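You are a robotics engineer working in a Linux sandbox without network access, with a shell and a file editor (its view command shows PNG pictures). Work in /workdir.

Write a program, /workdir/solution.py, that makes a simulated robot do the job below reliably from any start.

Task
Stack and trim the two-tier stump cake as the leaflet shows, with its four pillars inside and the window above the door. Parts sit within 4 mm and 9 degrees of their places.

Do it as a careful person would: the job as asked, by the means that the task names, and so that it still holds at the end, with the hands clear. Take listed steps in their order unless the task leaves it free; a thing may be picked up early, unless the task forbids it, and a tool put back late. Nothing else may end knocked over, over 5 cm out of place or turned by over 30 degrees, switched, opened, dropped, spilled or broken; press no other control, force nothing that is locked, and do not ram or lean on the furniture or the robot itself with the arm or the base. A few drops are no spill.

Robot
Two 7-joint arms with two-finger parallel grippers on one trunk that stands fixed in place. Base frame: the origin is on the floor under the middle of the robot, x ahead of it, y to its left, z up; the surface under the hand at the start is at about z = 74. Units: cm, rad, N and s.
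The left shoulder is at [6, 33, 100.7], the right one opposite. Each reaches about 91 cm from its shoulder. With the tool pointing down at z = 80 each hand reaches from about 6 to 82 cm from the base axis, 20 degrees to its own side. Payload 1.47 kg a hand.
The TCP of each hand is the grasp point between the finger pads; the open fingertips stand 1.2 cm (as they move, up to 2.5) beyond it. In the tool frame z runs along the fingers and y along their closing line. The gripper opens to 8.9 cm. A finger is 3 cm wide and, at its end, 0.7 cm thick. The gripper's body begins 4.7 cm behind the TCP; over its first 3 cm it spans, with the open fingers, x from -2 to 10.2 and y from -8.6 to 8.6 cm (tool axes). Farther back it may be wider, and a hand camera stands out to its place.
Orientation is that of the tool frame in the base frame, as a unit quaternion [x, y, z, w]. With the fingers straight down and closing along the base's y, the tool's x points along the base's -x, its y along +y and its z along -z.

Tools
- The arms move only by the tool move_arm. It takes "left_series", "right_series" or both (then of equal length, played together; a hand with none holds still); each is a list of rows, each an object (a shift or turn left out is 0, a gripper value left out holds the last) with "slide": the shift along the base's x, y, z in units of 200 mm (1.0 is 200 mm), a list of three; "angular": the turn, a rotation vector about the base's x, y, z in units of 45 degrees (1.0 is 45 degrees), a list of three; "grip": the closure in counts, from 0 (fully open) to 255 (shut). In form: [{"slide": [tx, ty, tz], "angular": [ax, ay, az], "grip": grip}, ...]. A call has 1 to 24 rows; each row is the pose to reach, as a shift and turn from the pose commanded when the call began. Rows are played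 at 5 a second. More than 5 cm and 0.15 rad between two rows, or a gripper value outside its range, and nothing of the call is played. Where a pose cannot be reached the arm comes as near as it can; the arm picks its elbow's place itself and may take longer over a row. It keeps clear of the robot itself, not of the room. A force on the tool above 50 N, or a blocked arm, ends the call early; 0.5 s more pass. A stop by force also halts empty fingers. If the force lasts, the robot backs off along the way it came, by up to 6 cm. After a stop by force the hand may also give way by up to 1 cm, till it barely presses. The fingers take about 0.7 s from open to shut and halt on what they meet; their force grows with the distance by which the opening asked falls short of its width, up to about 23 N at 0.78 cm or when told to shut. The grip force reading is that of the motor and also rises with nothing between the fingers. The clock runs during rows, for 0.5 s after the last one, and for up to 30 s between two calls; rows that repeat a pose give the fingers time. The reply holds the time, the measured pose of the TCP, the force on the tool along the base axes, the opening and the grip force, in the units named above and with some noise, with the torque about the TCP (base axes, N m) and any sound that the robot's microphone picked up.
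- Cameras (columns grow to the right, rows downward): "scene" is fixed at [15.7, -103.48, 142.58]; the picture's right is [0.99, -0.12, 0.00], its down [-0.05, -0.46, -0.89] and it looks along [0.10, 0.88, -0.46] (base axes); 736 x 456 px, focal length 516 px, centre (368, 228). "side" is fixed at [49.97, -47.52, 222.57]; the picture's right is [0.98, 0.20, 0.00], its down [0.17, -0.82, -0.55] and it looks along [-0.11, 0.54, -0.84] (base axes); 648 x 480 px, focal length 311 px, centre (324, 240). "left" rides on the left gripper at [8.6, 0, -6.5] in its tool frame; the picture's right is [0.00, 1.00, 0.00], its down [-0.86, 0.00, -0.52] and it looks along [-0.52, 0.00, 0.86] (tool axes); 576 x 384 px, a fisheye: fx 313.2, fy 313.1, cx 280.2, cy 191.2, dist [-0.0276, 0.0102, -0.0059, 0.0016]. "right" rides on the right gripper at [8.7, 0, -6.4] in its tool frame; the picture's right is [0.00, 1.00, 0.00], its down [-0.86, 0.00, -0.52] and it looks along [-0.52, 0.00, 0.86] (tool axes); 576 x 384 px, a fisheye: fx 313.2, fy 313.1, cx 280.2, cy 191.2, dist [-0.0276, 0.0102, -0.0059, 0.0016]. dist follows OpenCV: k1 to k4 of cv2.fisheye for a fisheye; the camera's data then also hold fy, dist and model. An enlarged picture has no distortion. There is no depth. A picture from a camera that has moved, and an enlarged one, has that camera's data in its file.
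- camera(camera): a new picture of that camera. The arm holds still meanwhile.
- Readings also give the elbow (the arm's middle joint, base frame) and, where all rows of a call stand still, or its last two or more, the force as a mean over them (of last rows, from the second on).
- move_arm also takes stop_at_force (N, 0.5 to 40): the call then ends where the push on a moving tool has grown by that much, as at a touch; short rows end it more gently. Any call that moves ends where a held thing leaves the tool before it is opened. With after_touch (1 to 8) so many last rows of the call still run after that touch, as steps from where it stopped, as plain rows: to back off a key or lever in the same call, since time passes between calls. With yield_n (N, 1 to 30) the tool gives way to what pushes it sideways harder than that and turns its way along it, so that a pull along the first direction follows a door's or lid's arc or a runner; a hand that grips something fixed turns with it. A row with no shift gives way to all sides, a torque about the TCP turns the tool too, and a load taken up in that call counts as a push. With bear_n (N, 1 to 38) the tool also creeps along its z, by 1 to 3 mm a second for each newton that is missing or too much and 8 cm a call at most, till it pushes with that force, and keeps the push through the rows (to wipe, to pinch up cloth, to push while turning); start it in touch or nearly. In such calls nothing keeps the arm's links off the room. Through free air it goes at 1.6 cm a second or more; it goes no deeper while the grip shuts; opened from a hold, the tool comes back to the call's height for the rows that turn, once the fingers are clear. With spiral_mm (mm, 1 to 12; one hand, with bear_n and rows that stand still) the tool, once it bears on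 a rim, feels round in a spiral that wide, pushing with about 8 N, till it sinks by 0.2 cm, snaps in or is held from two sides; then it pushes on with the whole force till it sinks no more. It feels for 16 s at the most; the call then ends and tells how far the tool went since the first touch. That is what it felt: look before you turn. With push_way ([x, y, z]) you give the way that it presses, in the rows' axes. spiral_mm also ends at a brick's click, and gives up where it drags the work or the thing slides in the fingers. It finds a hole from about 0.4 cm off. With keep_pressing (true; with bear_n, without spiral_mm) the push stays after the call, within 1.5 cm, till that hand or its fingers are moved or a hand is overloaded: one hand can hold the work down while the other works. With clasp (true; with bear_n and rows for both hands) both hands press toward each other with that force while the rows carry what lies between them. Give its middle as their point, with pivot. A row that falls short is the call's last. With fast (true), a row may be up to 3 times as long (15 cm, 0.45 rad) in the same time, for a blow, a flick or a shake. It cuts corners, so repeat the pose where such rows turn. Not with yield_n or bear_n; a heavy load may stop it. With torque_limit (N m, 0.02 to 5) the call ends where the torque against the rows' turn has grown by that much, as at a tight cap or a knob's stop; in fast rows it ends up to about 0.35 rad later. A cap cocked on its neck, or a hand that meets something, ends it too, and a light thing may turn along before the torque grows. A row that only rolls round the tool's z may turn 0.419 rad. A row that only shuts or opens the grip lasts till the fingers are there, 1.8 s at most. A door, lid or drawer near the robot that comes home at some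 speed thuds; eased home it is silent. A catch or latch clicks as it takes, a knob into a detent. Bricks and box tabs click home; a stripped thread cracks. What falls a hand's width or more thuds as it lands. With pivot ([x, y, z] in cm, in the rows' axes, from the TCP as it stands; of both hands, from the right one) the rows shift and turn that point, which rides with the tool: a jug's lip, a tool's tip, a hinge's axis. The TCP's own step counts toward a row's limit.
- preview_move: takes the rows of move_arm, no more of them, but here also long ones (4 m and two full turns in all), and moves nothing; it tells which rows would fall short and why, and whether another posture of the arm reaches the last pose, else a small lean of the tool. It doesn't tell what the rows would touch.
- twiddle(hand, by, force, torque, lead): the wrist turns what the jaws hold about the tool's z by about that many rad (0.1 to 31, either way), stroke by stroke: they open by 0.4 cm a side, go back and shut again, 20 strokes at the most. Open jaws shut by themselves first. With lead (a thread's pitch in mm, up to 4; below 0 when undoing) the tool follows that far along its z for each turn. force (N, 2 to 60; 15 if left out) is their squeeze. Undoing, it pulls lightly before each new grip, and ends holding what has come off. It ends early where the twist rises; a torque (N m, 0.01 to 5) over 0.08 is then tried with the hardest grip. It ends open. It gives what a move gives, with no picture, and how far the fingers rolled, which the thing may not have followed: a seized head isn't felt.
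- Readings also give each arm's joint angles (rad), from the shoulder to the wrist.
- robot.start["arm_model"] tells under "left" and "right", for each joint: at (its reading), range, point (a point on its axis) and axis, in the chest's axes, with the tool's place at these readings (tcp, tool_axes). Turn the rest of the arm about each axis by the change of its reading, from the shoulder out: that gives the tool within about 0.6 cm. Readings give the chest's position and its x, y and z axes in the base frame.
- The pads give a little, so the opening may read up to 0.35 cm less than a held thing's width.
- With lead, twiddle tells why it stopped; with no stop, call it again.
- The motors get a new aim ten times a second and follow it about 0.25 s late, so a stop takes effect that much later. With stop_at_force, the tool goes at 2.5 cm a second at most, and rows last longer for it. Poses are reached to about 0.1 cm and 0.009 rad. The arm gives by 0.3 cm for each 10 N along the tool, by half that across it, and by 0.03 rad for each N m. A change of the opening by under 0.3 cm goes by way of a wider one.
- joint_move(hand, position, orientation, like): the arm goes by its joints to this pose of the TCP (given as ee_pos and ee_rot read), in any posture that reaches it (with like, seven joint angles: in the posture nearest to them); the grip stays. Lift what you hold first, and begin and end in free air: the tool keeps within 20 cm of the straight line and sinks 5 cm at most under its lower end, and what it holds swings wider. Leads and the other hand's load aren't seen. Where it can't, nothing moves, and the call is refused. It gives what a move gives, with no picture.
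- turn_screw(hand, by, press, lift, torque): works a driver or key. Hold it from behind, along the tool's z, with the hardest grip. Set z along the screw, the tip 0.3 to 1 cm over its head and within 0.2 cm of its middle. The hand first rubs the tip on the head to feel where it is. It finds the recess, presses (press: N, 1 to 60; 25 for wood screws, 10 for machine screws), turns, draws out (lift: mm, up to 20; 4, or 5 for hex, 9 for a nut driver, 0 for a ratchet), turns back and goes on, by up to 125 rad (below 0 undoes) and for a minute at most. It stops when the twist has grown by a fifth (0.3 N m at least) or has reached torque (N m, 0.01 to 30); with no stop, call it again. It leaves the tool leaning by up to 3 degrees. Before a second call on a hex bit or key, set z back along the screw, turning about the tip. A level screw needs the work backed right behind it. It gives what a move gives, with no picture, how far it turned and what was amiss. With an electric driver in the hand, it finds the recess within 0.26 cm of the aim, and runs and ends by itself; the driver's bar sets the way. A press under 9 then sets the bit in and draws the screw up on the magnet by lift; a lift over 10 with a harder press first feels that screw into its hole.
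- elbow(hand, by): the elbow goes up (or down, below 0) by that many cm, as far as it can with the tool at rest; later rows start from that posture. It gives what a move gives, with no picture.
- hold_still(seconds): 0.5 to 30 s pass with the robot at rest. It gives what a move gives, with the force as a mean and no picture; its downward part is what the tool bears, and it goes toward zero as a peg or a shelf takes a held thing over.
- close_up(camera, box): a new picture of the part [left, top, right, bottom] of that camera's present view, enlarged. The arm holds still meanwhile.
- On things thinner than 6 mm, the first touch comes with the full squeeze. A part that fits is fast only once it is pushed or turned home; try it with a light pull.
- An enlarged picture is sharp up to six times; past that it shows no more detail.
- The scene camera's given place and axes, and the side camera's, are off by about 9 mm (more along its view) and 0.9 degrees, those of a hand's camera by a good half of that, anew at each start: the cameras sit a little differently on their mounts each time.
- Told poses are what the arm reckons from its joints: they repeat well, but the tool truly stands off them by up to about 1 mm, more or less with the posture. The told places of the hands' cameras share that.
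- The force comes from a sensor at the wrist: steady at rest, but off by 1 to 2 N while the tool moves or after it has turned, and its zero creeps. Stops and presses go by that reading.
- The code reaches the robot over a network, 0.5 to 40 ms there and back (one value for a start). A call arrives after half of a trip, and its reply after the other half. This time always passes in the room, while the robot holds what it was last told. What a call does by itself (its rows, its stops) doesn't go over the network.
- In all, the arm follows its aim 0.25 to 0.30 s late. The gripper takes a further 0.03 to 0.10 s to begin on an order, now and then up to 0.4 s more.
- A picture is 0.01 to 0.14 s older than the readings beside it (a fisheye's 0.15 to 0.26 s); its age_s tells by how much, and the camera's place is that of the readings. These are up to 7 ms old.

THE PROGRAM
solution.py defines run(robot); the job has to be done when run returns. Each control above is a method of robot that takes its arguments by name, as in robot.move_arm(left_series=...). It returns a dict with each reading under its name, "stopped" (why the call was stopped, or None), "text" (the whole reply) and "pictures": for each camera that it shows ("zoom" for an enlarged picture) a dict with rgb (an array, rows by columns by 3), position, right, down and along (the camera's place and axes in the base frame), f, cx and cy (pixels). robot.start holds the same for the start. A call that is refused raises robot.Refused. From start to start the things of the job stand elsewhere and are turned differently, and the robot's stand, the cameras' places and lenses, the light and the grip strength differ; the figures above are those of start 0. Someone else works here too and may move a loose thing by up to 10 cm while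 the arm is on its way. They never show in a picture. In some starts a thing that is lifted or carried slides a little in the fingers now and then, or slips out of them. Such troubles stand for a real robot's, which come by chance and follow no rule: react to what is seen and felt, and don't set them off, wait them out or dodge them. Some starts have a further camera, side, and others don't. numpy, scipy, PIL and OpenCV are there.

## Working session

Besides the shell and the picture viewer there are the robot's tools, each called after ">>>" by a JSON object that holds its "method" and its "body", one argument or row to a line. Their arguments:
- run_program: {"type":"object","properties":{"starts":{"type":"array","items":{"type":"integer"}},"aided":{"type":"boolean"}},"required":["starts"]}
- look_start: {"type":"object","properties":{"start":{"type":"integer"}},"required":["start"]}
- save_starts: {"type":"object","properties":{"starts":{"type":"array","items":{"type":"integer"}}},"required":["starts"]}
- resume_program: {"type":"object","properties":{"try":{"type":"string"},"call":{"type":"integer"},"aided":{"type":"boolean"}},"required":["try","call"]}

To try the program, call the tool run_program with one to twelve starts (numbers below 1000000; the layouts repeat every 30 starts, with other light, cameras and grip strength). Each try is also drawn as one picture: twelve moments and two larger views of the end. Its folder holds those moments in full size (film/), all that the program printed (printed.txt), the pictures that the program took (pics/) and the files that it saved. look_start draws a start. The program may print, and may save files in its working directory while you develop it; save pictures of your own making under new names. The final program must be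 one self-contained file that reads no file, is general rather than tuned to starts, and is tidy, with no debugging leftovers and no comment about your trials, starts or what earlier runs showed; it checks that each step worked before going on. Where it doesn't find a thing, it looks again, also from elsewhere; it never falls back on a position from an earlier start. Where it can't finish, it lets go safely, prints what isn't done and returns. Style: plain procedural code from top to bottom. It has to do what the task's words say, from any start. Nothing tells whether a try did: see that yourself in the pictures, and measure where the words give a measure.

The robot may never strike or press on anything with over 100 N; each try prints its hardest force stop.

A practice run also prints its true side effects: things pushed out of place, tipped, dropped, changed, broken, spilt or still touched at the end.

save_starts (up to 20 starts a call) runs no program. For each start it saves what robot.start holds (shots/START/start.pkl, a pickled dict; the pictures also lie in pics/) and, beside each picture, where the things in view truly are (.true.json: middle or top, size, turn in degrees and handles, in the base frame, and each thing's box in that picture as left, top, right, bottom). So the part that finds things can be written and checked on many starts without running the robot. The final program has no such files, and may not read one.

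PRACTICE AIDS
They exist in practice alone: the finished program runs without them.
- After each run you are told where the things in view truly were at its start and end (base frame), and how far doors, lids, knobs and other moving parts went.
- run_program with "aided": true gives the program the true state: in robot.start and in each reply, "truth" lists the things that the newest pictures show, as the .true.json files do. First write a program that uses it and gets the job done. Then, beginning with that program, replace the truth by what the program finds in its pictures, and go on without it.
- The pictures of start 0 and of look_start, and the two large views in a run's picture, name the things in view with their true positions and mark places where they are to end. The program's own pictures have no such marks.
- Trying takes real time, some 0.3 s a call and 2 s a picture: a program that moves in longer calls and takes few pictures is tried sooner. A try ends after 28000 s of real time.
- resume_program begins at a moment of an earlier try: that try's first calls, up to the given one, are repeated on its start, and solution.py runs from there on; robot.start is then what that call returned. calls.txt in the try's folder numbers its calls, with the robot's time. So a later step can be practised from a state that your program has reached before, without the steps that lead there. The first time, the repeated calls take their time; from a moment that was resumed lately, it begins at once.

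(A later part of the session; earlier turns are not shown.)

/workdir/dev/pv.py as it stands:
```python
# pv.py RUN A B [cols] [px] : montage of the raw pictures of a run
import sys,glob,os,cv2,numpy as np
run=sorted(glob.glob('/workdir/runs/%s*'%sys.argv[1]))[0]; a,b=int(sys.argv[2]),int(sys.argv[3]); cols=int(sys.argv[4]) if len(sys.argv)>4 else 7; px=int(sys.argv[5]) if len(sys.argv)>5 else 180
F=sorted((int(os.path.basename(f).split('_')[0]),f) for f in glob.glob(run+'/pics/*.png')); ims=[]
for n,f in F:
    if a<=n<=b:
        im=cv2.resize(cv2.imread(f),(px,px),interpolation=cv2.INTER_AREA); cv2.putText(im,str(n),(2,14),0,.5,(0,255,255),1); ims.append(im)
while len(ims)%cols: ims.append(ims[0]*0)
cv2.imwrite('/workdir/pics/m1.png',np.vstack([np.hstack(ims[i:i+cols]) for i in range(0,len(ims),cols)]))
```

>>> {"method": "run_program", "body": {
  "starts": [260,261,262,263,264,265,266,267,268,269]
}}

```text
start 260: the program ran to its end; ended at 838 s after 508 calls; force stops 0; side effects: none; picture: runs/060_start260/film.png
truly, at the start (base frame, cm): large stump tier middle [57.5, 9.5, 79.1], turned -91.0 degrees; cake pillar middle [64.8, 50.8, 79.1], turned -90.0 degrees; cake pillar middle [64.9, 45.6, 79.1], turned -90.0 degrees; cake pillar middle [64.9, 40.4, 79.1], turned -90.0 degrees; cake pillar middle [64.9, 35.2, 79.1], turned -90.0 degrees; small stump tier middle [63.9, -20.4, 80.6], turned -86.0 degrees; beeswax candle middle [59.3, 46.0, 78.2], turned -90.0 degrees; beeswax candle middle [59.3, 42.0, 78.2], turned -90.0 degrees; beeswax candle middle [59.3, 38.0, 78.2], turned -90.0 degrees; marzipan toadstool middle [50.1, 47.3, 75.0], turned 16.0 degrees; marzipan toadstool middle [71.0, 35.9, 75.0], turned 1.0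 degrees; marzipan shelf fungus middle [51.1, -10.9, 75.5], turned -82.0 degrees; marzipan shelf fungus middle [38.6, -18.2, 74.7], turned -92.0 degrees; marzipan shelf fungus middle [52.4, -19.8, 75.5], turned 110.0 degrees; marzipan fairy door middle [39.5, 11.2, 76.6], turned -134.0 degrees; marble door board middle [48.2, 35.0, 74.4], turned -90.0 degrees
truly, at the end (base frame, cm): large stump tier middle [57.5, 9.5, 79.1], turned -91.0 degrees; cake pillar middle [61.7, 11.5, 79.8], turned -166.0 degrees; cake pillar middle [61.6, 7.4, 79.8], turned 44.0 degrees; cake pillar middle [57.4, 11.6, 79.8], turned 179.0 degrees; cake pillar middle [57.4, 7.4, 79.8], turned 178.0 degrees; small stump tier middle [59.5, 9.4, 87.0], turned -91.0 degrees; beeswax candle middle [58.2, 9.4, 92.4], turned 179.0 degrees; beeswax candle middle [60.0, 11.8, 92.4], turned -151.0 degrees; beeswax candle middle [60.0, 7.0, 92.4], turned -61.0 degrees; marzipan toadstool middle [51.7, 4.6, 85.1], turned 89.0 degrees; marzipan toadstool middle [52.0, 14.7, 85.1], turned 121.0 degrees; marzipan shelf fungus middle [53.8, 0.7, 78.2], turned -23.0 degrees; marzipan shelf fungus middle [50.8, 16.2, 80.4], turned -136.0 degrees; marzipan shelf fungus middle [50.7, 2.8, 81.0], turned -46.0 degrees; marzipan fairy door middle [48.2, 9.6, 77.8], turned -91.0 degrees; marble door board middle [48.2, 35.0, 74.4], turned -90.0 degrees
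The cake is stacked and trimmed.

start 261: the program ran to its end; ended at 972 s after 595 calls; force stops 0; side effects: none; picture: runs/060_start261/film.png
truly, at the start (base frame, cm): large stump tier middle [52.1, -4.0, 79.1], turned -95.0 degrees; cake pillar middle [63.0, 35.6, 79.1], turned -93.0 degrees; cake pillar middle [62.7, 30.4, 79.1], turned -93.0 degrees; cake pillar middle [62.5, 25.2, 79.1], turned -93.0 degrees; cake pillar middle [62.2, 20.0, 79.1], turned -93.0 degrees; small stump tier middle [55.8, -47.2, 77.6], turned -124.0 degrees; beeswax candle middle [57.2, 31.1, 78.2], turned -93.0 degrees; beeswax candle middle [57.0, 27.1, 78.2], turned -93.0 degrees; beeswax candle middle [56.7, 23.1, 78.2], turned -93.0 degrees; marzipan toadstool middle [52.4, 37.4, 75.0], turned 112.0 degrees; marzipan toadstool middle [33.9, -6.4, 75.0], turned 178.0 degrees; marzipan shelf fungus middle [35.2, -23.3, 75.0], turned 57.0 degrees; marzipan shelf fungus middle [48.7, -33.7, 75.3], turned 129.0 degrees; marzipan shelf fungus middle [37.4, -44.8, 75.5], turned 40.0 degrees; marzipan fairy door middle [33.7, 11.0, 76.6], turned 15.0 degrees; marble door board middle [43.2, 20.0, 74.4], turned -90.0 degrees
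truly, at the end (base frame, cm): large stump tier middle [52.1, -4.0, 79.1], turned -95.0 degrees; cake pillar middle [56.3, -2.1, 79.8], turned -116.0 degrees; cake pillar middle [56.1, -6.4, 79.8], turned -33.0 degrees; cake pillar middle [52.2, -1.9, 79.8], turned -95.0 degrees; cake pillar middle [51.9, -6.0, 79.8], turned -66.0 degrees; small stump tier middle [54.2, -4.1, 87.0], turned -94.0 degrees; beeswax candle middle [52.8, -3.9, 92.4], turned -139.0 degrees; beeswax candle middle [54.8, -1.7, 92.4], turned -92.0 degrees; beeswax candle middle [54.5, -6.5, 92.4], turned 177.0 degrees; marzipan toadstool middle [47.0, 1.6, 85.1], turned -6.0 degrees; marzipan toadstool middle [45.9, -8.5, 85.1], turned 146.0 degrees; marzipan shelf fungus middle [47.8, -12.4, 78.2], turned -27.0 degrees; marzipan shelf fungus middle [45.9, 3.2, 80.4], turned -140.0 degrees; marzipan shelf fungus middle [44.9, -10.2, 81.0], turned -50.0 degrees; marzipan fairy door middle [42.8, -3.3, 77.8], turned -95.0 degrees; marble marzipan board middle [42.6, -33.7, 74.4], turned -91.0 degrees
The cake is stacked and trimmed.

start 262: the program ran to its end; ended at 1005 s after 607 calls; force stops 0; side effects: none; picture: runs/060_start262/film.png
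truly, at the start (base frame, cm): large stump tier middle [57.6, 5.7, 79.1], turned -90.0 degrees; cake pillar middle [66.0, 41.3, 79.1], turned -90.0 degrees; cake pillar middle [66.0, 36.1, 79.1], turned -90.0 degrees; cake pillar middle [66.0, 30.9, 79.1], turned -90.0 degrees; cake pillar middle [66.0, 25.7, 79.1], turned -90.0 degrees; small stump tier middle [68.5, -26.7, 80.6], turned -127.0 degrees; beeswax candle middle [60.4, 36.5, 78.2], turned -90.0 degrees; beeswax candle middle [60.4, 32.5, 78.2], turned -90.0 degrees; beeswax candle middle [60.4, 28.5, 78.2], turned -90.0 degrees; marzipan toadstool middle [72.8, 39.9, 75.0], turned -38.0 degrees; marzipan toadstool middle [46.9, 54.7, 75.0], turned 16.0 degrees; marzipan shelf fungus middle [38.8, -24.2, 74.7], turned -13.0 degrees; marzipan shelf fungus middle [53.2, -23.5, 75.5], turned -95.0 degrees; marzipan shelf fungus middle [38.8, -9.3, 74.7], turned -41.0 degrees; marzipan fairy door middle [53.5, 35.2, 77.4], turned 121.0 degrees; marble marzipan board middle [48.8, -26.0, 74.4], turned -91.0 degrees
truly, at the end (base frame, cm): large stump tier middle [57.6, 5.7, 79.1], turned -90.0 degrees; small stump tier middle [59.6, 5.7, 87.0], turned -90.0 degrees; beeswax candle middle [58.2, 5.7, 92.4], turned -121.0 degrees; beeswax candle middle [60.0, 8.1, 92.4], turned -121.0 degrees; beeswax candle middle [59.9, 3.3, 92.4], turned -46.0 degrees; marzipan toadstool middle [51.9, 0.8, 85.1], turned 57.0 degrees; marzipan toadstool middle [52.1, 11.0, 85.1], turned 103.0 degrees; marzipan shelf fungus middle [50.8, -0.9, 81.0], turned -45.0 degrees; marzipan shelf fungus middle [53.9, -3.0, 78.2], turned -23.0 degrees; marzipan shelf fungus middle [51.0, 12.6, 80.4], turned -135.0 degrees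; marzipan fairy door middle [48.3, 5.8, 77.8], turned -90.0 degrees
The cake is stacked and trimmed.

start 263: the program ran to its end; ended at 912 s after 572 calls; force stops 0; side effects: none; picture: runs/060_start263/film.png
truly, at the start (base frame, cm): large stump tier middle [54.8, -0.1, 79.1], turned -94.0 degrees; cake pillar middle [67.8, 36.3, 79.1], turned -89.0 degrees; cake pillar middle [67.9, 31.1, 79.1], turned -89.0 degrees; cake pillar middle [68.1, 25.9, 79.1], turned -89.0 degrees; cake pillar middle [68.2, 20.7, 79.1], turned -89.0 degrees; small stump tier middle [64.9, -30.6, 80.6], turned -108.0 degrees; beeswax candle middle [62.3, 31.3, 78.2], turned -89.0 degrees; beeswax candle middle [62.4, 27.3, 78.2], turned -89.0 degrees; beeswax candle middle [62.5, 23.3, 78.2], turned -89.0 degrees; marzipan toadstool middle [45.8, 26.7, 75.8], turned 109.0 degrees; marzipan toadstool middle [73.0, 29.7, 75.5], turned 70.0 degrees; marzipan shelf fungus middle [40.2, -43.8, 75.0], turned 113.0 degrees; marzipan shelf fungus middle [50.5, -31.0, 75.5], turned -59.0 degrees; marzipan shelf fungus middle [50.7, -47.0, 75.0], turned 22.0 degrees; marzipan fairy door middle [48.3, 38.6, 76.6], turned 91.0 degrees; marble marzipan board middle [47.1, -33.2, 74.4], turned -86.0 degrees
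truly, at the end (base frame, cm): large stump tier middle [54.8, -0.1, 79.1], turned -94.0 degrees; cake pillar middle [59.0, 1.7, 79.8], turned -121.0 degrees; cake pillar middle [58.8, -2.5, 79.8], turned -34.0 degrees; cake pillar middle [54.9, 2.0, 79.8], turned -95.0 degrees; cake pillar middle [54.6, -2.2, 79.8], turned -42.0 degrees; small stump tier middle [56.9, -0.2, 87.0], turned -94.0 degrees; beeswax candle middle [55.6, -0.1, 92.4], turned 42.0 degrees; beeswax candle middle [57.5, 2.2, 92.4], turned 87.0 degrees; beeswax candle middle [57.1, -2.6, 92.4], turned -4.0 degrees; marzipan toadstool middle [48.7, -4.8, 85.1], turned 147.0 degrees; marzipan toadstool middle [49.7, 5.6, 85.1], turned 70.0 degrees; marzipan shelf fungus middle [47.6, -6.3, 81.0], turned -49.0 degrees; marzipan shelf fungus middle [50.6, -8.6, 78.2], turned -27.0 degrees; marzipan shelf fungus middle [48.6, 7.1, 80.4], turned -139.0 degrees; marzipan fairy door middle [45.5, 0.6, 77.8], turned -94.0 degrees; marble marzipan board middle [47.1, -33.2, 74.4], turned -86.0 degrees
The cake is stacked and trimmed.

start 264: the program ran to its end; ended at 1054 s after 624 calls; force stops 0; side effects: none; picture: runs/060_start264/film.png
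truly, at the start (base frame, cm): large stump tier middle [60.8, -5.6, 79.1], turned -88.0 degrees; cake pillar middle [70.8, 34.1, 79.1], turned -92.0 degrees; cake pillar middle [70.6, 28.9, 79.1], turned -92.0 degrees; cake pillar middle [70.5, 23.7, 79.1], turned -92.0 degrees; cake pillar middle [70.3, 18.5, 79.1], turned -92.0 degrees; small stump tier middle [67.1, -35.1, 80.6], turned -82.0 degrees; beeswax candle middle [65.1, 29.4, 78.2], turned -92.0 degrees; beeswax candle middle [64.9, 25.4, 78.2], turned -92.0 degrees; beeswax candle middle [64.8, 21.4, 78.2], turned -92.0 degrees; marzipan toadstool middle [83.1, 20.1, 75.0], turned 6.0 degrees; marzipan toadstool middle [49.3, 16.1, 75.4], turned -45.0 degrees; marzipan shelf fungus middle [54.6, -25.8, 75.5], turned 153.0 degrees; marzipan shelf fungus middle [69.3, -50.0, 74.7], turned -20.0 degrees; marzipan shelf fungus middle [51.0, -53.9, 74.7], turned -151.0 degrees; marzipan fairy door middle [56.5, 12.7, 75.9], turned 170.0 degrees
truly, at the end (base frame, cm): large stump tier middle [60.8, -5.6, 79.1], turned -88.0 degrees; cake pillar middle [60.7, -3.5, 79.8], turned -132.0 degrees; cake pillar middle [60.8, -7.7, 79.8], turned -80.0 degrees; cake pillar middle [64.9, -3.4, 79.8], turned -119.0 degrees; cake pillar middle [65.0, -7.5, 79.8], turned -93.0 degrees; small stump tier middle [62.9, -5.6, 87.0], turned -88.0 degrees; beeswax candle middle [61.5, -5.7, 92.4], turned -12.0 degrees; beeswax candle middle [63.2, -3.1, 92.4], turned -58.0 degrees; beeswax candle middle [63.3, -8.0, 92.4], turned -119.0 degrees; marzipan toadstool middle [55.3, -10.9, 85.1], turned 123.0 degrees; marzipan toadstool middle [55.1, -0.6, 85.1], turned 34.0 degrees; marzipan shelf fungus middle [57.5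, -14.5, 78.2], turned -20.0 degrees; marzipan shelf fungus middle [53.8, 0.9, 80.4], turned -133.0 degrees; marzipan shelf fungus middle [54.3, -12.7, 81.0], turned -43.0 degrees; marzipan fairy door middle [51.5, -5.9, 77.8], turned -88.0 degrees
The cake is stacked and trimmed.

start 265: the program ran to its end; ended at 923 s after 541 calls; force stops 0; side effects: none; picture: runs/060_start265/film.png
truly, at the start (base frame, cm): large stump tier middle [62.8, 10.3, 79.1], turned -97.0 degrees; cake pillar middle [71.0, 46.3, 79.1], turned -90.0 degrees; cake pillar middle [71.0, 41.1, 79.1], turned -90.0 degrees; cake pillar middle [71.0, 35.9, 79.1], turned -90.0 degrees; cake pillar middle [71.0, 30.7, 79.1], turned -90.0 degrees; small stump tier middle [67.0, -13.3, 80.6], turned -102.0 degrees; beeswax candle middle [65.4, 41.5, 78.2], turned -90.0 degrees; beeswax candle middle [65.4, 37.5, 78.2], turned -90.0 degrees; beeswax candle middle [65.4, 33.5, 78.2], turned -90.0 degrees; marzipan toadstool middle [78.0, 33.3, 75.0], turned 140.0 degrees; marzipan toadstool middle [49.0, 44.4, 75.0], turned 125.0 degrees; marzipan shelf fungus middle [66.9, -31.4, 74.7], turned -169.0 degrees; marzipan shelf fungus middle [51.5, -31.4, 75.5], turned -16.0 degrees; marzipan shelf fungus middle [43.9, -12.3, 74.7], turned -75.0 degrees; marzipan fairy door middle [87.7, 41.5, 76.6], turned 56.0 degrees; marble door board middle [53.2, 35.0, 74.4], turned -90.0 degrees
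truly, at the end (base frame, cm): large stump tier middle [62.8, 10.3, 79.1], turned -97.0 degrees; cake pillar middle [67.0, 11.8, 79.8], turned -120.0 degrees; cake pillar middle [66.5, 7.6, 79.8], turned -141.0 degrees; cake pillar middle [62.8, 12.4, 79.8], turned 158.0 degrees; cake pillar middle [62.4, 8.2, 79.8], turned 176.0 degrees; small stump tier middle [64.7, 10.0, 87.0], turned -98.0 degrees; beeswax candle middle [63.3, 10.2, 92.4], turned -10.0 degrees; beeswax candle middle [65.4, 12.3, 92.4], turned 21.0 degrees; beeswax candle middle [64.7, 7.6, 92.4], turned -96.0 degrees; marzipan toadstool middle [57.9, 16.1, 85.1], turned 70.0 degrees; marzipan toadstool middle [56.4, 6.1, 85.1], turned 156.0 degrees; marzipan shelf fungus middle [58.1, 2.0, 78.2], turned -29.0 degrees; marzipan shelf fungus middle [55.3, 4.4, 81.0], turned -52.0 degrees; marzipan shelf fungus middle [56.9, 17.8, 80.4], turned -142.0 degrees; marzipan fairy door middle [53.5, 11.4, 77.8], turned -97.0 degrees
The cake is stacked and trimmed.

start 266: the program ran to its end; ended at 913 s after 575 calls; force stops 0; side effects: none; picture: runs/060_start266/film.png
truly, at the start (base frame, cm): large stump tier middle [43.8, -8.0, 79.1], turned -2.0 degrees; cake pillar middle [56.0, 26.3, 79.1], turned -90.0 degrees; cake pillar middle [56.0, 21.1, 79.1], turned -90.0 degrees; cake pillar middle [56.0, 15.9, 79.1], turned -90.0 degrees; cake pillar middle [56.0, 10.7, 79.1], turned -90.0 degrees; small stump tier middle [55.7, -53.4, 77.6], turned 168.0 degrees; beeswax candle middle [50.4, 21.5, 78.2], turned -90.0 degrees; beeswax candle middle [50.4, 17.5, 78.2], turned -90.0 degrees; beeswax candle middle [50.4, 13.5, 78.2], turned -90.0 degrees; marzipan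 toadstool middle [68.3, 25.2, 75.0], turned -114.0 degrees; marzipan toadstool middle [49.0, 37.3, 75.0], turned 84.0 degrees; marzipan shelf fungus middle [36.4, -39.6, 75.5], turned 92.0 degrees; marzipan shelf fungus middle [28.5, -37.1, 74.7], turned -76.0 degrees; marzipan shelf fungus middle [26.6, -45.6, 74.7], turned 157.0 degrees; marzipan fairy door middle [42.9, 24.7, 76.6], turned 110.0 degrees; marble door board middle [38.2, 15.0, 74.4], turned -90.0 degrees
truly, at the end (base frame, cm): large stump tier middle [43.8, -8.0, 79.1], turned -2.0 degrees; cake pillar middle [41.9, -3.9, 79.8], turned -16.0 degrees; cake pillar middle [46.1, -4.0, 79.8], turned -164.0 degrees; cake pillar middle [41.7, -8.1, 79.8], turned 133.0 degrees; cake pillar middle [45.9, -8.3, 79.8], turned 34.0 degrees; small stump tier middle [43.9, -6.1, 87.0], turned -2.0 degrees; beeswax candle middle [43.9, -7.6, 92.4], turned -77.0 degrees; beeswax candle middle [41.5, -5.7, 92.4], turned -17.0 degrees; beeswax candle middle [46.4, -5.7, 92.4], turned -77.0 degrees; marzipan toadstool middle [48.6, -13.9, 85.1], turned 117.0 degrees; marzipan toadstool middle [38.4, -13.5, 85.1], turned 135.0 degrees; marzipan shelf fungus middle [52.4, -12.0, 78.2], turned 66.0 degrees; marzipan shelf fungus middle [36.8, -14.5, 80.4], turned -47.0 degrees; marzipan shelf fungus middle [50.4, -14.9, 81.0], turned 43.0 degrees; marzipan fairy door middle [43.5, -17.3, 77.8], turned -2.0 degrees; marble marzipan board middle [37.2, -38.5, 74.4], turned -90.0 degrees
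The cake is stacked and trimmed.

start 267: the program ran to its end; ended at 835 s after 536 calls; force stops 0; side effects: none; picture: runs/060_start267/film.png
truly, at the start (base frame, cm): large stump tier middle [50.0, 6.4, 79.1], turned -89.0 degrees; cake pillar middle [58.0, 44.2, 79.1], turned -104.0 degrees; cake pillar middle [56.7, 39.2, 79.1], turned -104.0 degrees; cake pillar middle [55.4, 34.1, 79.1], turned -104.0 degrees; cake pillar middle [54.1, 29.1, 79.1], turned -104.0 degrees; small stump tier middle [58.8, -24.7, 80.6], turned -78.0 degrees; beeswax candle middle [51.4, 40.9, 78.2], turned -104.0 degrees; beeswax candle middle [50.4, 37.1, 78.2], turned -104.0 degrees; beeswax candle middle [49.4, 33.2, 78.2], turned -104.0 degrees; marzipan toadstool middle [40.8, 48.4, 75.0], turned 18.0 degrees; marzipan toadstool middle [31.5, 9.5, 75.0], turned 168.0 degrees; marzipan shelf fungus middle [28.6, -23.8, 74.7], turned 12.0 degrees; marzipan shelf fungus middle [42.2, -27.0, 75.5], turned 49.0 degrees; marzipan shelf fungus middle [34.2, -34.2, 75.5], turned 96.0 degrees; marzipan fairy door middle [28.8, 30.7, 76.6], turned -55.0 degrees; stump cake leaflet middle [74.6, 5.0, 87.3], turned -90.0 degrees
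truly, at the end (base frame, cm): large stump tier middle [50.0, 6.4, 79.1], turned -89.0 degrees; cake pillar middle [54.0, 8.5, 79.8], turned -160.0 degrees; cake pillar middle [54.1, 4.3, 79.8], turned -74.0 degrees; cake pillar middle [49.9, 8.4, 79.8], turned -105.0 degrees; cake pillar middle [49.8, 4.3, 79.8], turned -75.0 degrees; small stump tier middle [52.0, 6.3, 87.0], turned -90.0 degrees; beeswax candle middle [50.6, 6.3, 92.4], turned -149.0 degrees; beeswax candle middle [52.5, 8.7, 92.4], turned -89.0 degrees; beeswax candle middle [52.4, 3.9, 92.4], turned 165.0 degrees; marzipan toadstool middle [44.4, 11.6, 85.1], turned -16.0 degrees; marzipan toadstool middle [44.2, 1.3, 85.1], turned 91.0 degrees; marzipan shelf fungus middle [43.2, 13.1, 80.4], turned -134.0 degrees; marzipan shelf fungus middle [43.3, -0.5, 81.0], turned -44.0 degrees; marzipan shelf fungus middle [46.5, -2.5, 78.2], turned -22.0 degrees; marzipan fairy door middle [40.6, 6.3, 77.8], turned -90.0 degrees; marble door board middle [38.2, 30.0, 74.4], turned -90.0 degrees
The cake is stacked and trimmed.

start 268: the program ran to its end; ended at 1203 s after 701 calls; force stops 0; side effects: none; picture: runs/060_start268/film.png
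truly, at the start (base frame, cm): large stump tier middle [56.8, -8.7, 79.1], turned -85.0 degrees; cake pillar middle [70.5, 28.0, 79.1], turned -89.0 degrees; cake pillar middle [70.6, 22.8, 79.1], turned -89.0 degrees; cake pillar middle [70.7, 17.6, 79.1], turned -89.0 degrees; cake pillar middle [70.8, 12.4, 79.1], turned -89.0 degrees; small stump tier middle [49.0, -53.9, 77.6], turned 156.0 degrees; beeswax candle middle [65.0, 23.1, 78.2], turned -89.0 degrees; beeswax candle middle [65.1, 19.1, 78.2], turned -89.0 degrees; beeswax candle middle [65.2, 15.1, 78.2], turned -89.0 degrees; marzipan toadstool middle [58.2, 32.9, 75.0], turned 13.0 degrees; marzipan toadstool middle [54.5, 13.8, 75.0], turned -162.0 degrees; marzipan shelf fungus middle [77.7, -38.0, 74.7], turned 152.0 degrees; marzipan shelf fungus middle [43.7, -29.0, 75.5], turned -38.0 degrees; marzipan shelf fungus middle [39.4, -37.9, 74.7], turned 0.0 degrees; marzipan fairy door middle [46.6, 28.3, 76.6], turned 80.0 degrees
truly, at the end (base frame, cm): large stump tier middle [56.8, -8.7, 79.1], turned -85.0 degrees; cake pillar middle [60.7, -6.2, 79.8], turned -34.0 degrees; cake pillar middle [61.0, -10.5, 79.8], turned -129.0 degrees; cake pillar middle [56.5, -6.6, 79.8], turned -115.0 degrees; cake pillar middle [56.8, -10.8, 79.8], turned -104.0 degrees; small stump tier middle [58.8, -8.6, 87.0], turned -85.0 degrees; beeswax candle middle [57.5, -8.7, 92.4], turned 125.0 degrees; beeswax candle middle [59.0, -6.2, 92.4], turned 65.0 degrees; beeswax candle middle [59.5, -11.0, 92.4], turned -115.0 degrees; marzipan toadstool middle [50.8, -4.0, 85.1], turned 126.0 degrees; marzipan toadstool middle [51.5, -14.3, 85.1], turned -25.0 degrees; marzipan shelf fungus middle [50.7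, -16.0, 81.0], turned -40.0 degrees; marzipan shelf fungus middle [53.9, -17.8, 78.2], turned -17.0 degrees; marzipan shelf fungus middle [49.5, -2.6, 80.4], turned -130.0 degrees; marzipan fairy door middle [47.5, -9.5, 77.8], turned -85.0 degrees; marble marzipan board middle [47.2, -38.5, 74.4], turned -90.0 degrees
The cake is stacked and trimmed.

start 269: the program ran to its end; ended at 1097 s after 658 calls; force stops 0; side effects: none; picture: runs/060_start269/film.png
truly, at the start (base frame, cm): large stump tier middle [46.4, -9.8, 79.1], turned -84.0 degrees; cake pillar middle [53.9, 28.8, 79.1], turned -85.0 degrees; cake pillar middle [54.3, 23.6, 79.1], turned -85.0 degrees; cake pillar middle [54.7, 18.4, 79.1], turned -85.0 degrees; cake pillar middle [55.1, 13.2, 79.1], turned -85.0 degrees; small stump tier middle [55.9, -42.1, 80.6], turned -94.0 degrees; beeswax candle middle [48.7, 23.6, 78.2], turned -85.0 degrees; beeswax candle middle [49.0, 19.6, 78.2], turned -85.0 degrees; beeswax candle middle [49.3, 15.6, 78.2], turned -85.0 degrees; marzipan toadstool middle [31.4, 26.9, 75.0], turned 29.0 degrees; marzipan toadstool middle [35.5, 15.0, 75.8], turned -4.0 degrees; marzipan shelf fungus middle [43.1, -31.3, 75.5], turned -1.0 degrees; marzipan shelf fungus middle [34.4, -50.0, 75.0], turned 68.0 degrees; marzipan shelf fungus middle [28.2, -28.6, 74.7], turned 178.0 degrees; marzipan fairy door middle [68.7, 20.6, 76.6], turned -42.0 degrees; pillar block middle [51.7, 20.8, 75.4], turned -85.0 degrees
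truly, at the end (base frame, cm): large stump tier middle [46.4, -9.8, 79.1], turned -84.0 degrees; cake pillar middle [50.2, -7.3, 79.8], turned -145.0 degrees; cake pillar middle [50.7, -11.6, 79.8], turned -20.0 degrees; cake pillar middle [46.0, -7.8, 79.8], turned -70.0 degrees; cake pillar middle [46.5, -11.9, 79.8], turned 25.0 degrees; small stump tier middle [48.3, -9.6, 87.0], turned -84.0 degrees; beeswax candle middle [46.9, -9.8, 92.4], turned -150.0 degrees; beeswax candle middle [48.5, -7.2, 92.4], turned -99.0 degrees; beeswax candle middle [49.0, -11.9, 92.4], turned -100.0 degrees; marzipan toadstool middle [41.1, -15.4, 85.1], turned 89.0 degrees; marzipan toadstool middle [40.3, -5.2, 85.1], turned 80.0 degrees; marzipan shelf fungus middle [39.0, -3.8, 80.4], turned -130.0 degrees; marzipan shelf fungus middle [43.5, -18.9, 78.2], turned -17.0 degrees; marzipan shelf fungus middle [40.3, -17.2, 81.0], turned -39.0 degrees; marzipan fairy door middle [37.1, -10.7, 77.8], turned -84.0 degrees; marble marzipan board middle [40.8, -41.1, 74.4], turned -86.0 degrees
The cake is stacked and trimmed.
```

```bash
cd /workdir && cat > dev/e060.txt <<'E'
260|57.5 9.5 -91|P 61.7 11.5 79.8 61.6 7.4 79.8 57.4 11.6 79.8 57.4 7.4 79.8|T 59.5 9.4 87 -91|C 58.2 9.4 92.4 60 11.8 92.4 60 7 92.4|M 51.7 4.6 85.1 52 14.7 85.1|F 53.8 .7 78.2 -23 50.8 16.2 80.4 -136 50.7 2.8 81 -46|D 48.2 9.6 77.8 -91
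261|52.1 -4 -95|P 56.3 -2.1 79.8 56.1 -6.4 79.8 52.2 -1.9 79.8 51.9 -6 79.8|T 54.2 -4.1 87 -94|C 52.8 -3.9 92.4 54.8 -1.7 92.4 54.5 -6.5 92.4|M 47 1.6 85.1 45.9 -8.5 85.1|F 47.8 -12.4 78.2 -27 45.9 3.2 80.4 -140 44.9 -10.2 81 -50|D 42.8 -3.3 77.8 -95
262|57.6 5.7 -90|T 59.6 5.7 87 -90|C 58.2 5.7 92.4 60 8.1 92.4 59.9 3.3 92.4|M 51.9 .8 85.1 52.1 11 85.1|F 50.8 -.9 81 -45 53.9 -3 78.2 -23 51 12.6 80.4 -135|D 48.3 5.8 77.8 -90
263|54.8 -.1 -94|P 59 1.7 79.8 58.8 -2.5 79.8 54.9 2 79.8 54.6 -2.2 79.8|T 56.9 -.2 87 -94|C 55.6 -.1 92.4 57.5 2.2 92.4 57.1 -2.6 92.4|M 48.7 -4.8 85.1 49.7 5.6 85.1|F 47.6 -6.3 81 -49 50.6 -8.6 78.2 -27 48.6 7.1 80.4 -139|D 45.5 .6 77.8 -94
264|60.8 -5.6 -88|P 60.7 -3.5 79.8 60.8 -7.7 79.8 64.9 -3.4 79.8 65 -7.5 79.8|T 62.9 -5.6 87 -88|C 61.5 -5.7 92.4 63.2 -3.1 92.4 63.3 -8 92.4|M 55.3 -10.9 85.1 55.1 -.6 85.1|F 57.5 -14.5 78.2 -20 53.8 .9 80.4 -133 54.3 -12.7 81 -43|D 51.5 -5.9 77.8 -88
265|62.8 10.3 -97|P 67 11.8 79.8 66.5 7.6 79.8 62.8 12.4 79.8 62.4 8.2 79.8|T 64.7 10 87 -98|C 63.3 10.2 92.4 65.4 12.3 92.4 64.7 7.6 92.4|M 57.9 16.1 85.1 56.4 6.1 85.1|F 58.1 2 78.2 -29 55.3 4.4 81 -52 56.9 17.8 80.4 -142|D 53.5 11.4 77.8 -97
266|43.8 -8 -2|P 41.9 -3.9 79.8 46.1 -4 79.8 41.7 -8.1 79.8 45.9 -8.3 79.8|T 43.9 -6.1 87 -2|C 43.9 -7.6 92.4 41.5 -5.7 92.4 46.4 -5.7 92.4|M 48.6 -13.9 85.1 38.4 -13.5 85.1|F 52.4 -12 78.2 66 36.8 -14.5 80.4 -47 50.4 -14.9 81 43|D 43.5 -17.3 77.8 -2
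267|50 6.4 -89|P 54 8.5 79.8 54.1 4.3 79.8 49.9 8.4 79.8 49.8 4.3 79.8|T 52 6.3 87 -90|C 50.6 6.3 92.4 52.5 8.7 92.4 52.4 3.9 92.4|M 44.4 11.6 85.1 44.2 1.3 85.1|F 43.2 13.1 80.4 -134 43.3 -.5 81 -44 46.5 -2.5 78.2 -22|D 40.6 6.3 77.8 -90
268|56.8 -8.7 -85|P 60.7 -6.2 79.8 61 -10.5 79.8 56.5 -6.6 79.8 56.8 -10.8 79.8|T 58.8 -8.6 87 -85|C 57.5 -8.7 92.4 59 -6.2 92.4 59.5 -11 92.4|M 50.8 -4 85.1 51.5 -14.3 85.1|F 50.7 -16 81 -40 53.9 -17.8 78.2 -17 49.5 -2.6 80.4 -130|D 47.5 -9.5 77.8 -85
269|46.4 -9.8 -84|P 50.2 -7.3 79.8 50.7 -11.6 79.8 46 -7.8 79.8 46.5 -11.9 79.8|T 48.3 -9.6 87 -84|C 46.9 -9.8 92.4 48.5 -7.2 92.4 49 -11.9 92.4|M 41.1 -15.4 85.1 40.3 -5.2 85.1|F 39 -3.8 80.4 -130 43.5 -18.9 78.2 -17 40.3 -17.2 81 -39|D 37.1 -10.7 77.8 -84
E
cd dev && python3 meas.py e060.txt; cd ..; for d in runs/058* runs/059* runs/060*; do echo -n "${d##*start}:$(ls $d/pics/*_zoom.png | wc -l)/$(ls $d/pics/*_left.png $d/pics/*_right.png | wc -l) "; done; echo; cat runs/060_start268/printed.txt | head; python3 dev/pv.py 060_start262 130 260 8 150; cp pics/m1.png pics/m2.png; python3 dev/pv.py 060_start268 80 701 13 112
```

```text
260 14 P 0.08 T 0.07 C 0.15 M 0.13 F 0.20 D 0.12 yaw 0.5
261 14 P 0.18 T 0.13 C 0.24 M 0.09 F 0.18 D 0.14 yaw 1.0
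262 10 T 0.00 C 0.10 M 0.11 F 0.25 D 0.14 yaw 1.0
263 14 P 0.06 T 0.11 C 0.20 M 0.13 F 0.12 D 0.09 yaw 1.0
264 14 P 0.09 T 0.12 C 0.15 M 0.10 F 0.16 D 0.10 yaw 0.5
265 14 P 0.17 T 0.11 C 0.20 M 0.15 F 0.16 D 0.05 yaw 1.0
266 14 P 0.13 T 0.11 C 0.22 M 0.17 F 0.16 D 0.10 yaw 0.5
267 14 P 0.14 T 0.14 C 0.20 M 0.18 F 0.18 D 0.06 yaw 1.0
268 14 P 0.10 T 0.07 C 0.15 M 0.12 F 0.13 D 0.07 yaw 0.5
269 14 P 0.14 T 0.09 C 0.12 M 0.15 F 0.21 D 0.10 yaw 1.0
225:84/8 240:92/14 241:88/8 242:89/8 243:93/9 244:84/8 245:81/9 246:87/8 247:90/8 248:84/8 249:92/9 250:82/10 251:93/23 252:82/8 253:87/8 254:97/9 255:88/8 256:95/10 257:88/8 258:87/9 259:88/8 260:83/8 261:97/8 262:95/14 263:90/15 264:92/21 265:87/9 266:97/8 267:86/9 268:108/28 269:96/22 
The cake is stacked and trimmed.
```

View /workdir/pics/m2.png

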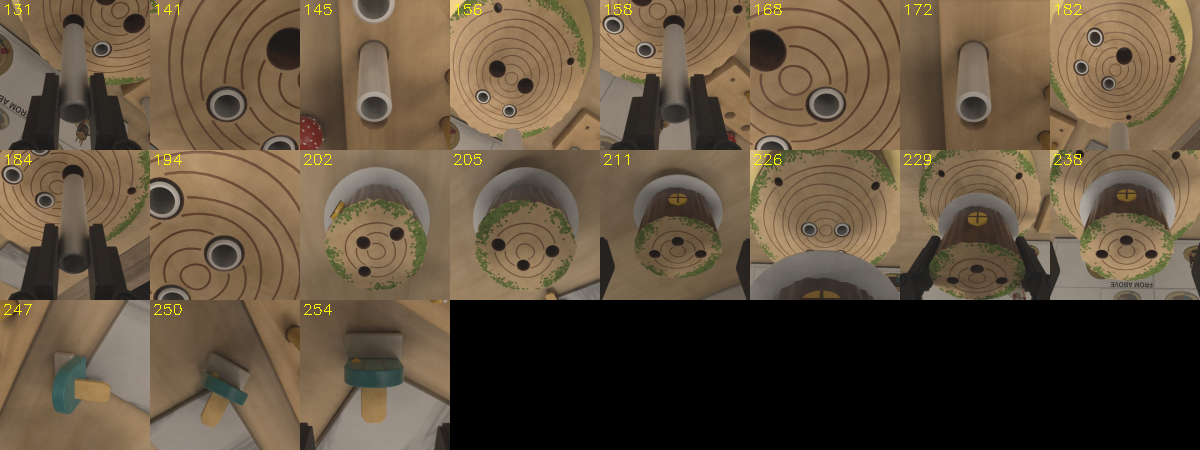

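View /workdir/pics/m1.png

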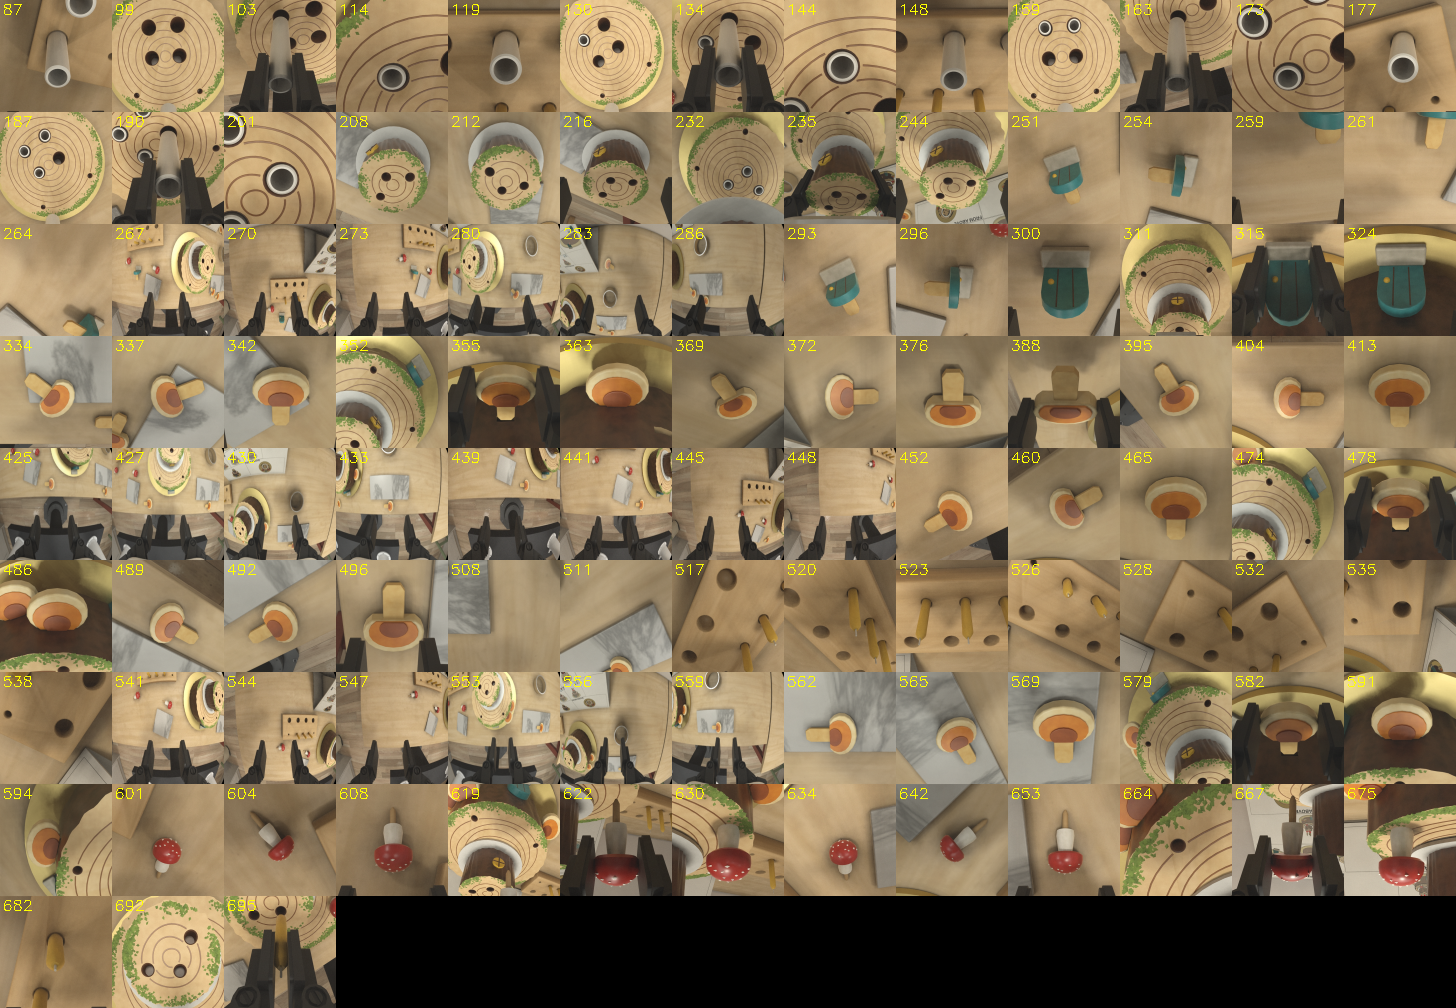

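```bash
cd /workdir && cat > dev/ev.py <<'E'
import sys,glob,os,cv2,numpy as np
rows=[]; px=130
for run in sorted(glob.glob('/workdir/runs/058*')+glob.glob('/workdir/runs/059*')+glob.glob('/workdir/runs/060*')):
    F=sorted((int(os.path.basename(f).split('_')[0]),f) for f in glob.glob(run+'/pics/*.png')); F=[x for x in F if x[0]>0]
    wide=[('zoom' not in f) for n,f in F]; groups=[]
    for i,w in enumerate(wide):
        if w and (i==0 or not wide[i-1]): groups.append([i,i])
        if w: groups[-1][1]=i
    late=[g for g in groups if F[g[0]][0]>100]
    if late: print(run[-3:],[(F[a][0],b-a+1) for a,b in late])
    for a,b in late:
        if b-a<1 or run.endswith('268'): continue
        ims=[]
        for n,f in F[a-7:a]+F[b+1:b+4]:
            im=cv2.resize(cv2.imread(f),(px,px),interpolation=cv2.INTER_AREA); cv2.putText(im,run[-3:]+':'+str(n),(2,14),0,.45,(0,255,255),1); ims.append(im)
        while len(ims)<10: ims.append(ims[0]*0)
        rows.append(np.hstack(ims))
cv2.imwrite('/workdir/pics/m1.png',np.vstack(rows))
E
python3 dev/ev.py
```

```text
240 [(386, 6)]
245 [(232, 1)]
250 [(227, 2)]
251 [(228, 11), (282, 4)]
254 [(244, 1)]
256 [(284, 2)]
258 [(242, 1)]
262 [(423, 6)]
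263 [(233, 1), (388, 6)]
264 [(123, 6), (295, 1)]
265 [(241, 1)]
267 [(253, 1)]
268 [(267, 6), (425, 8), (541, 6)]
269 [(315, 8), (542, 6)]
```

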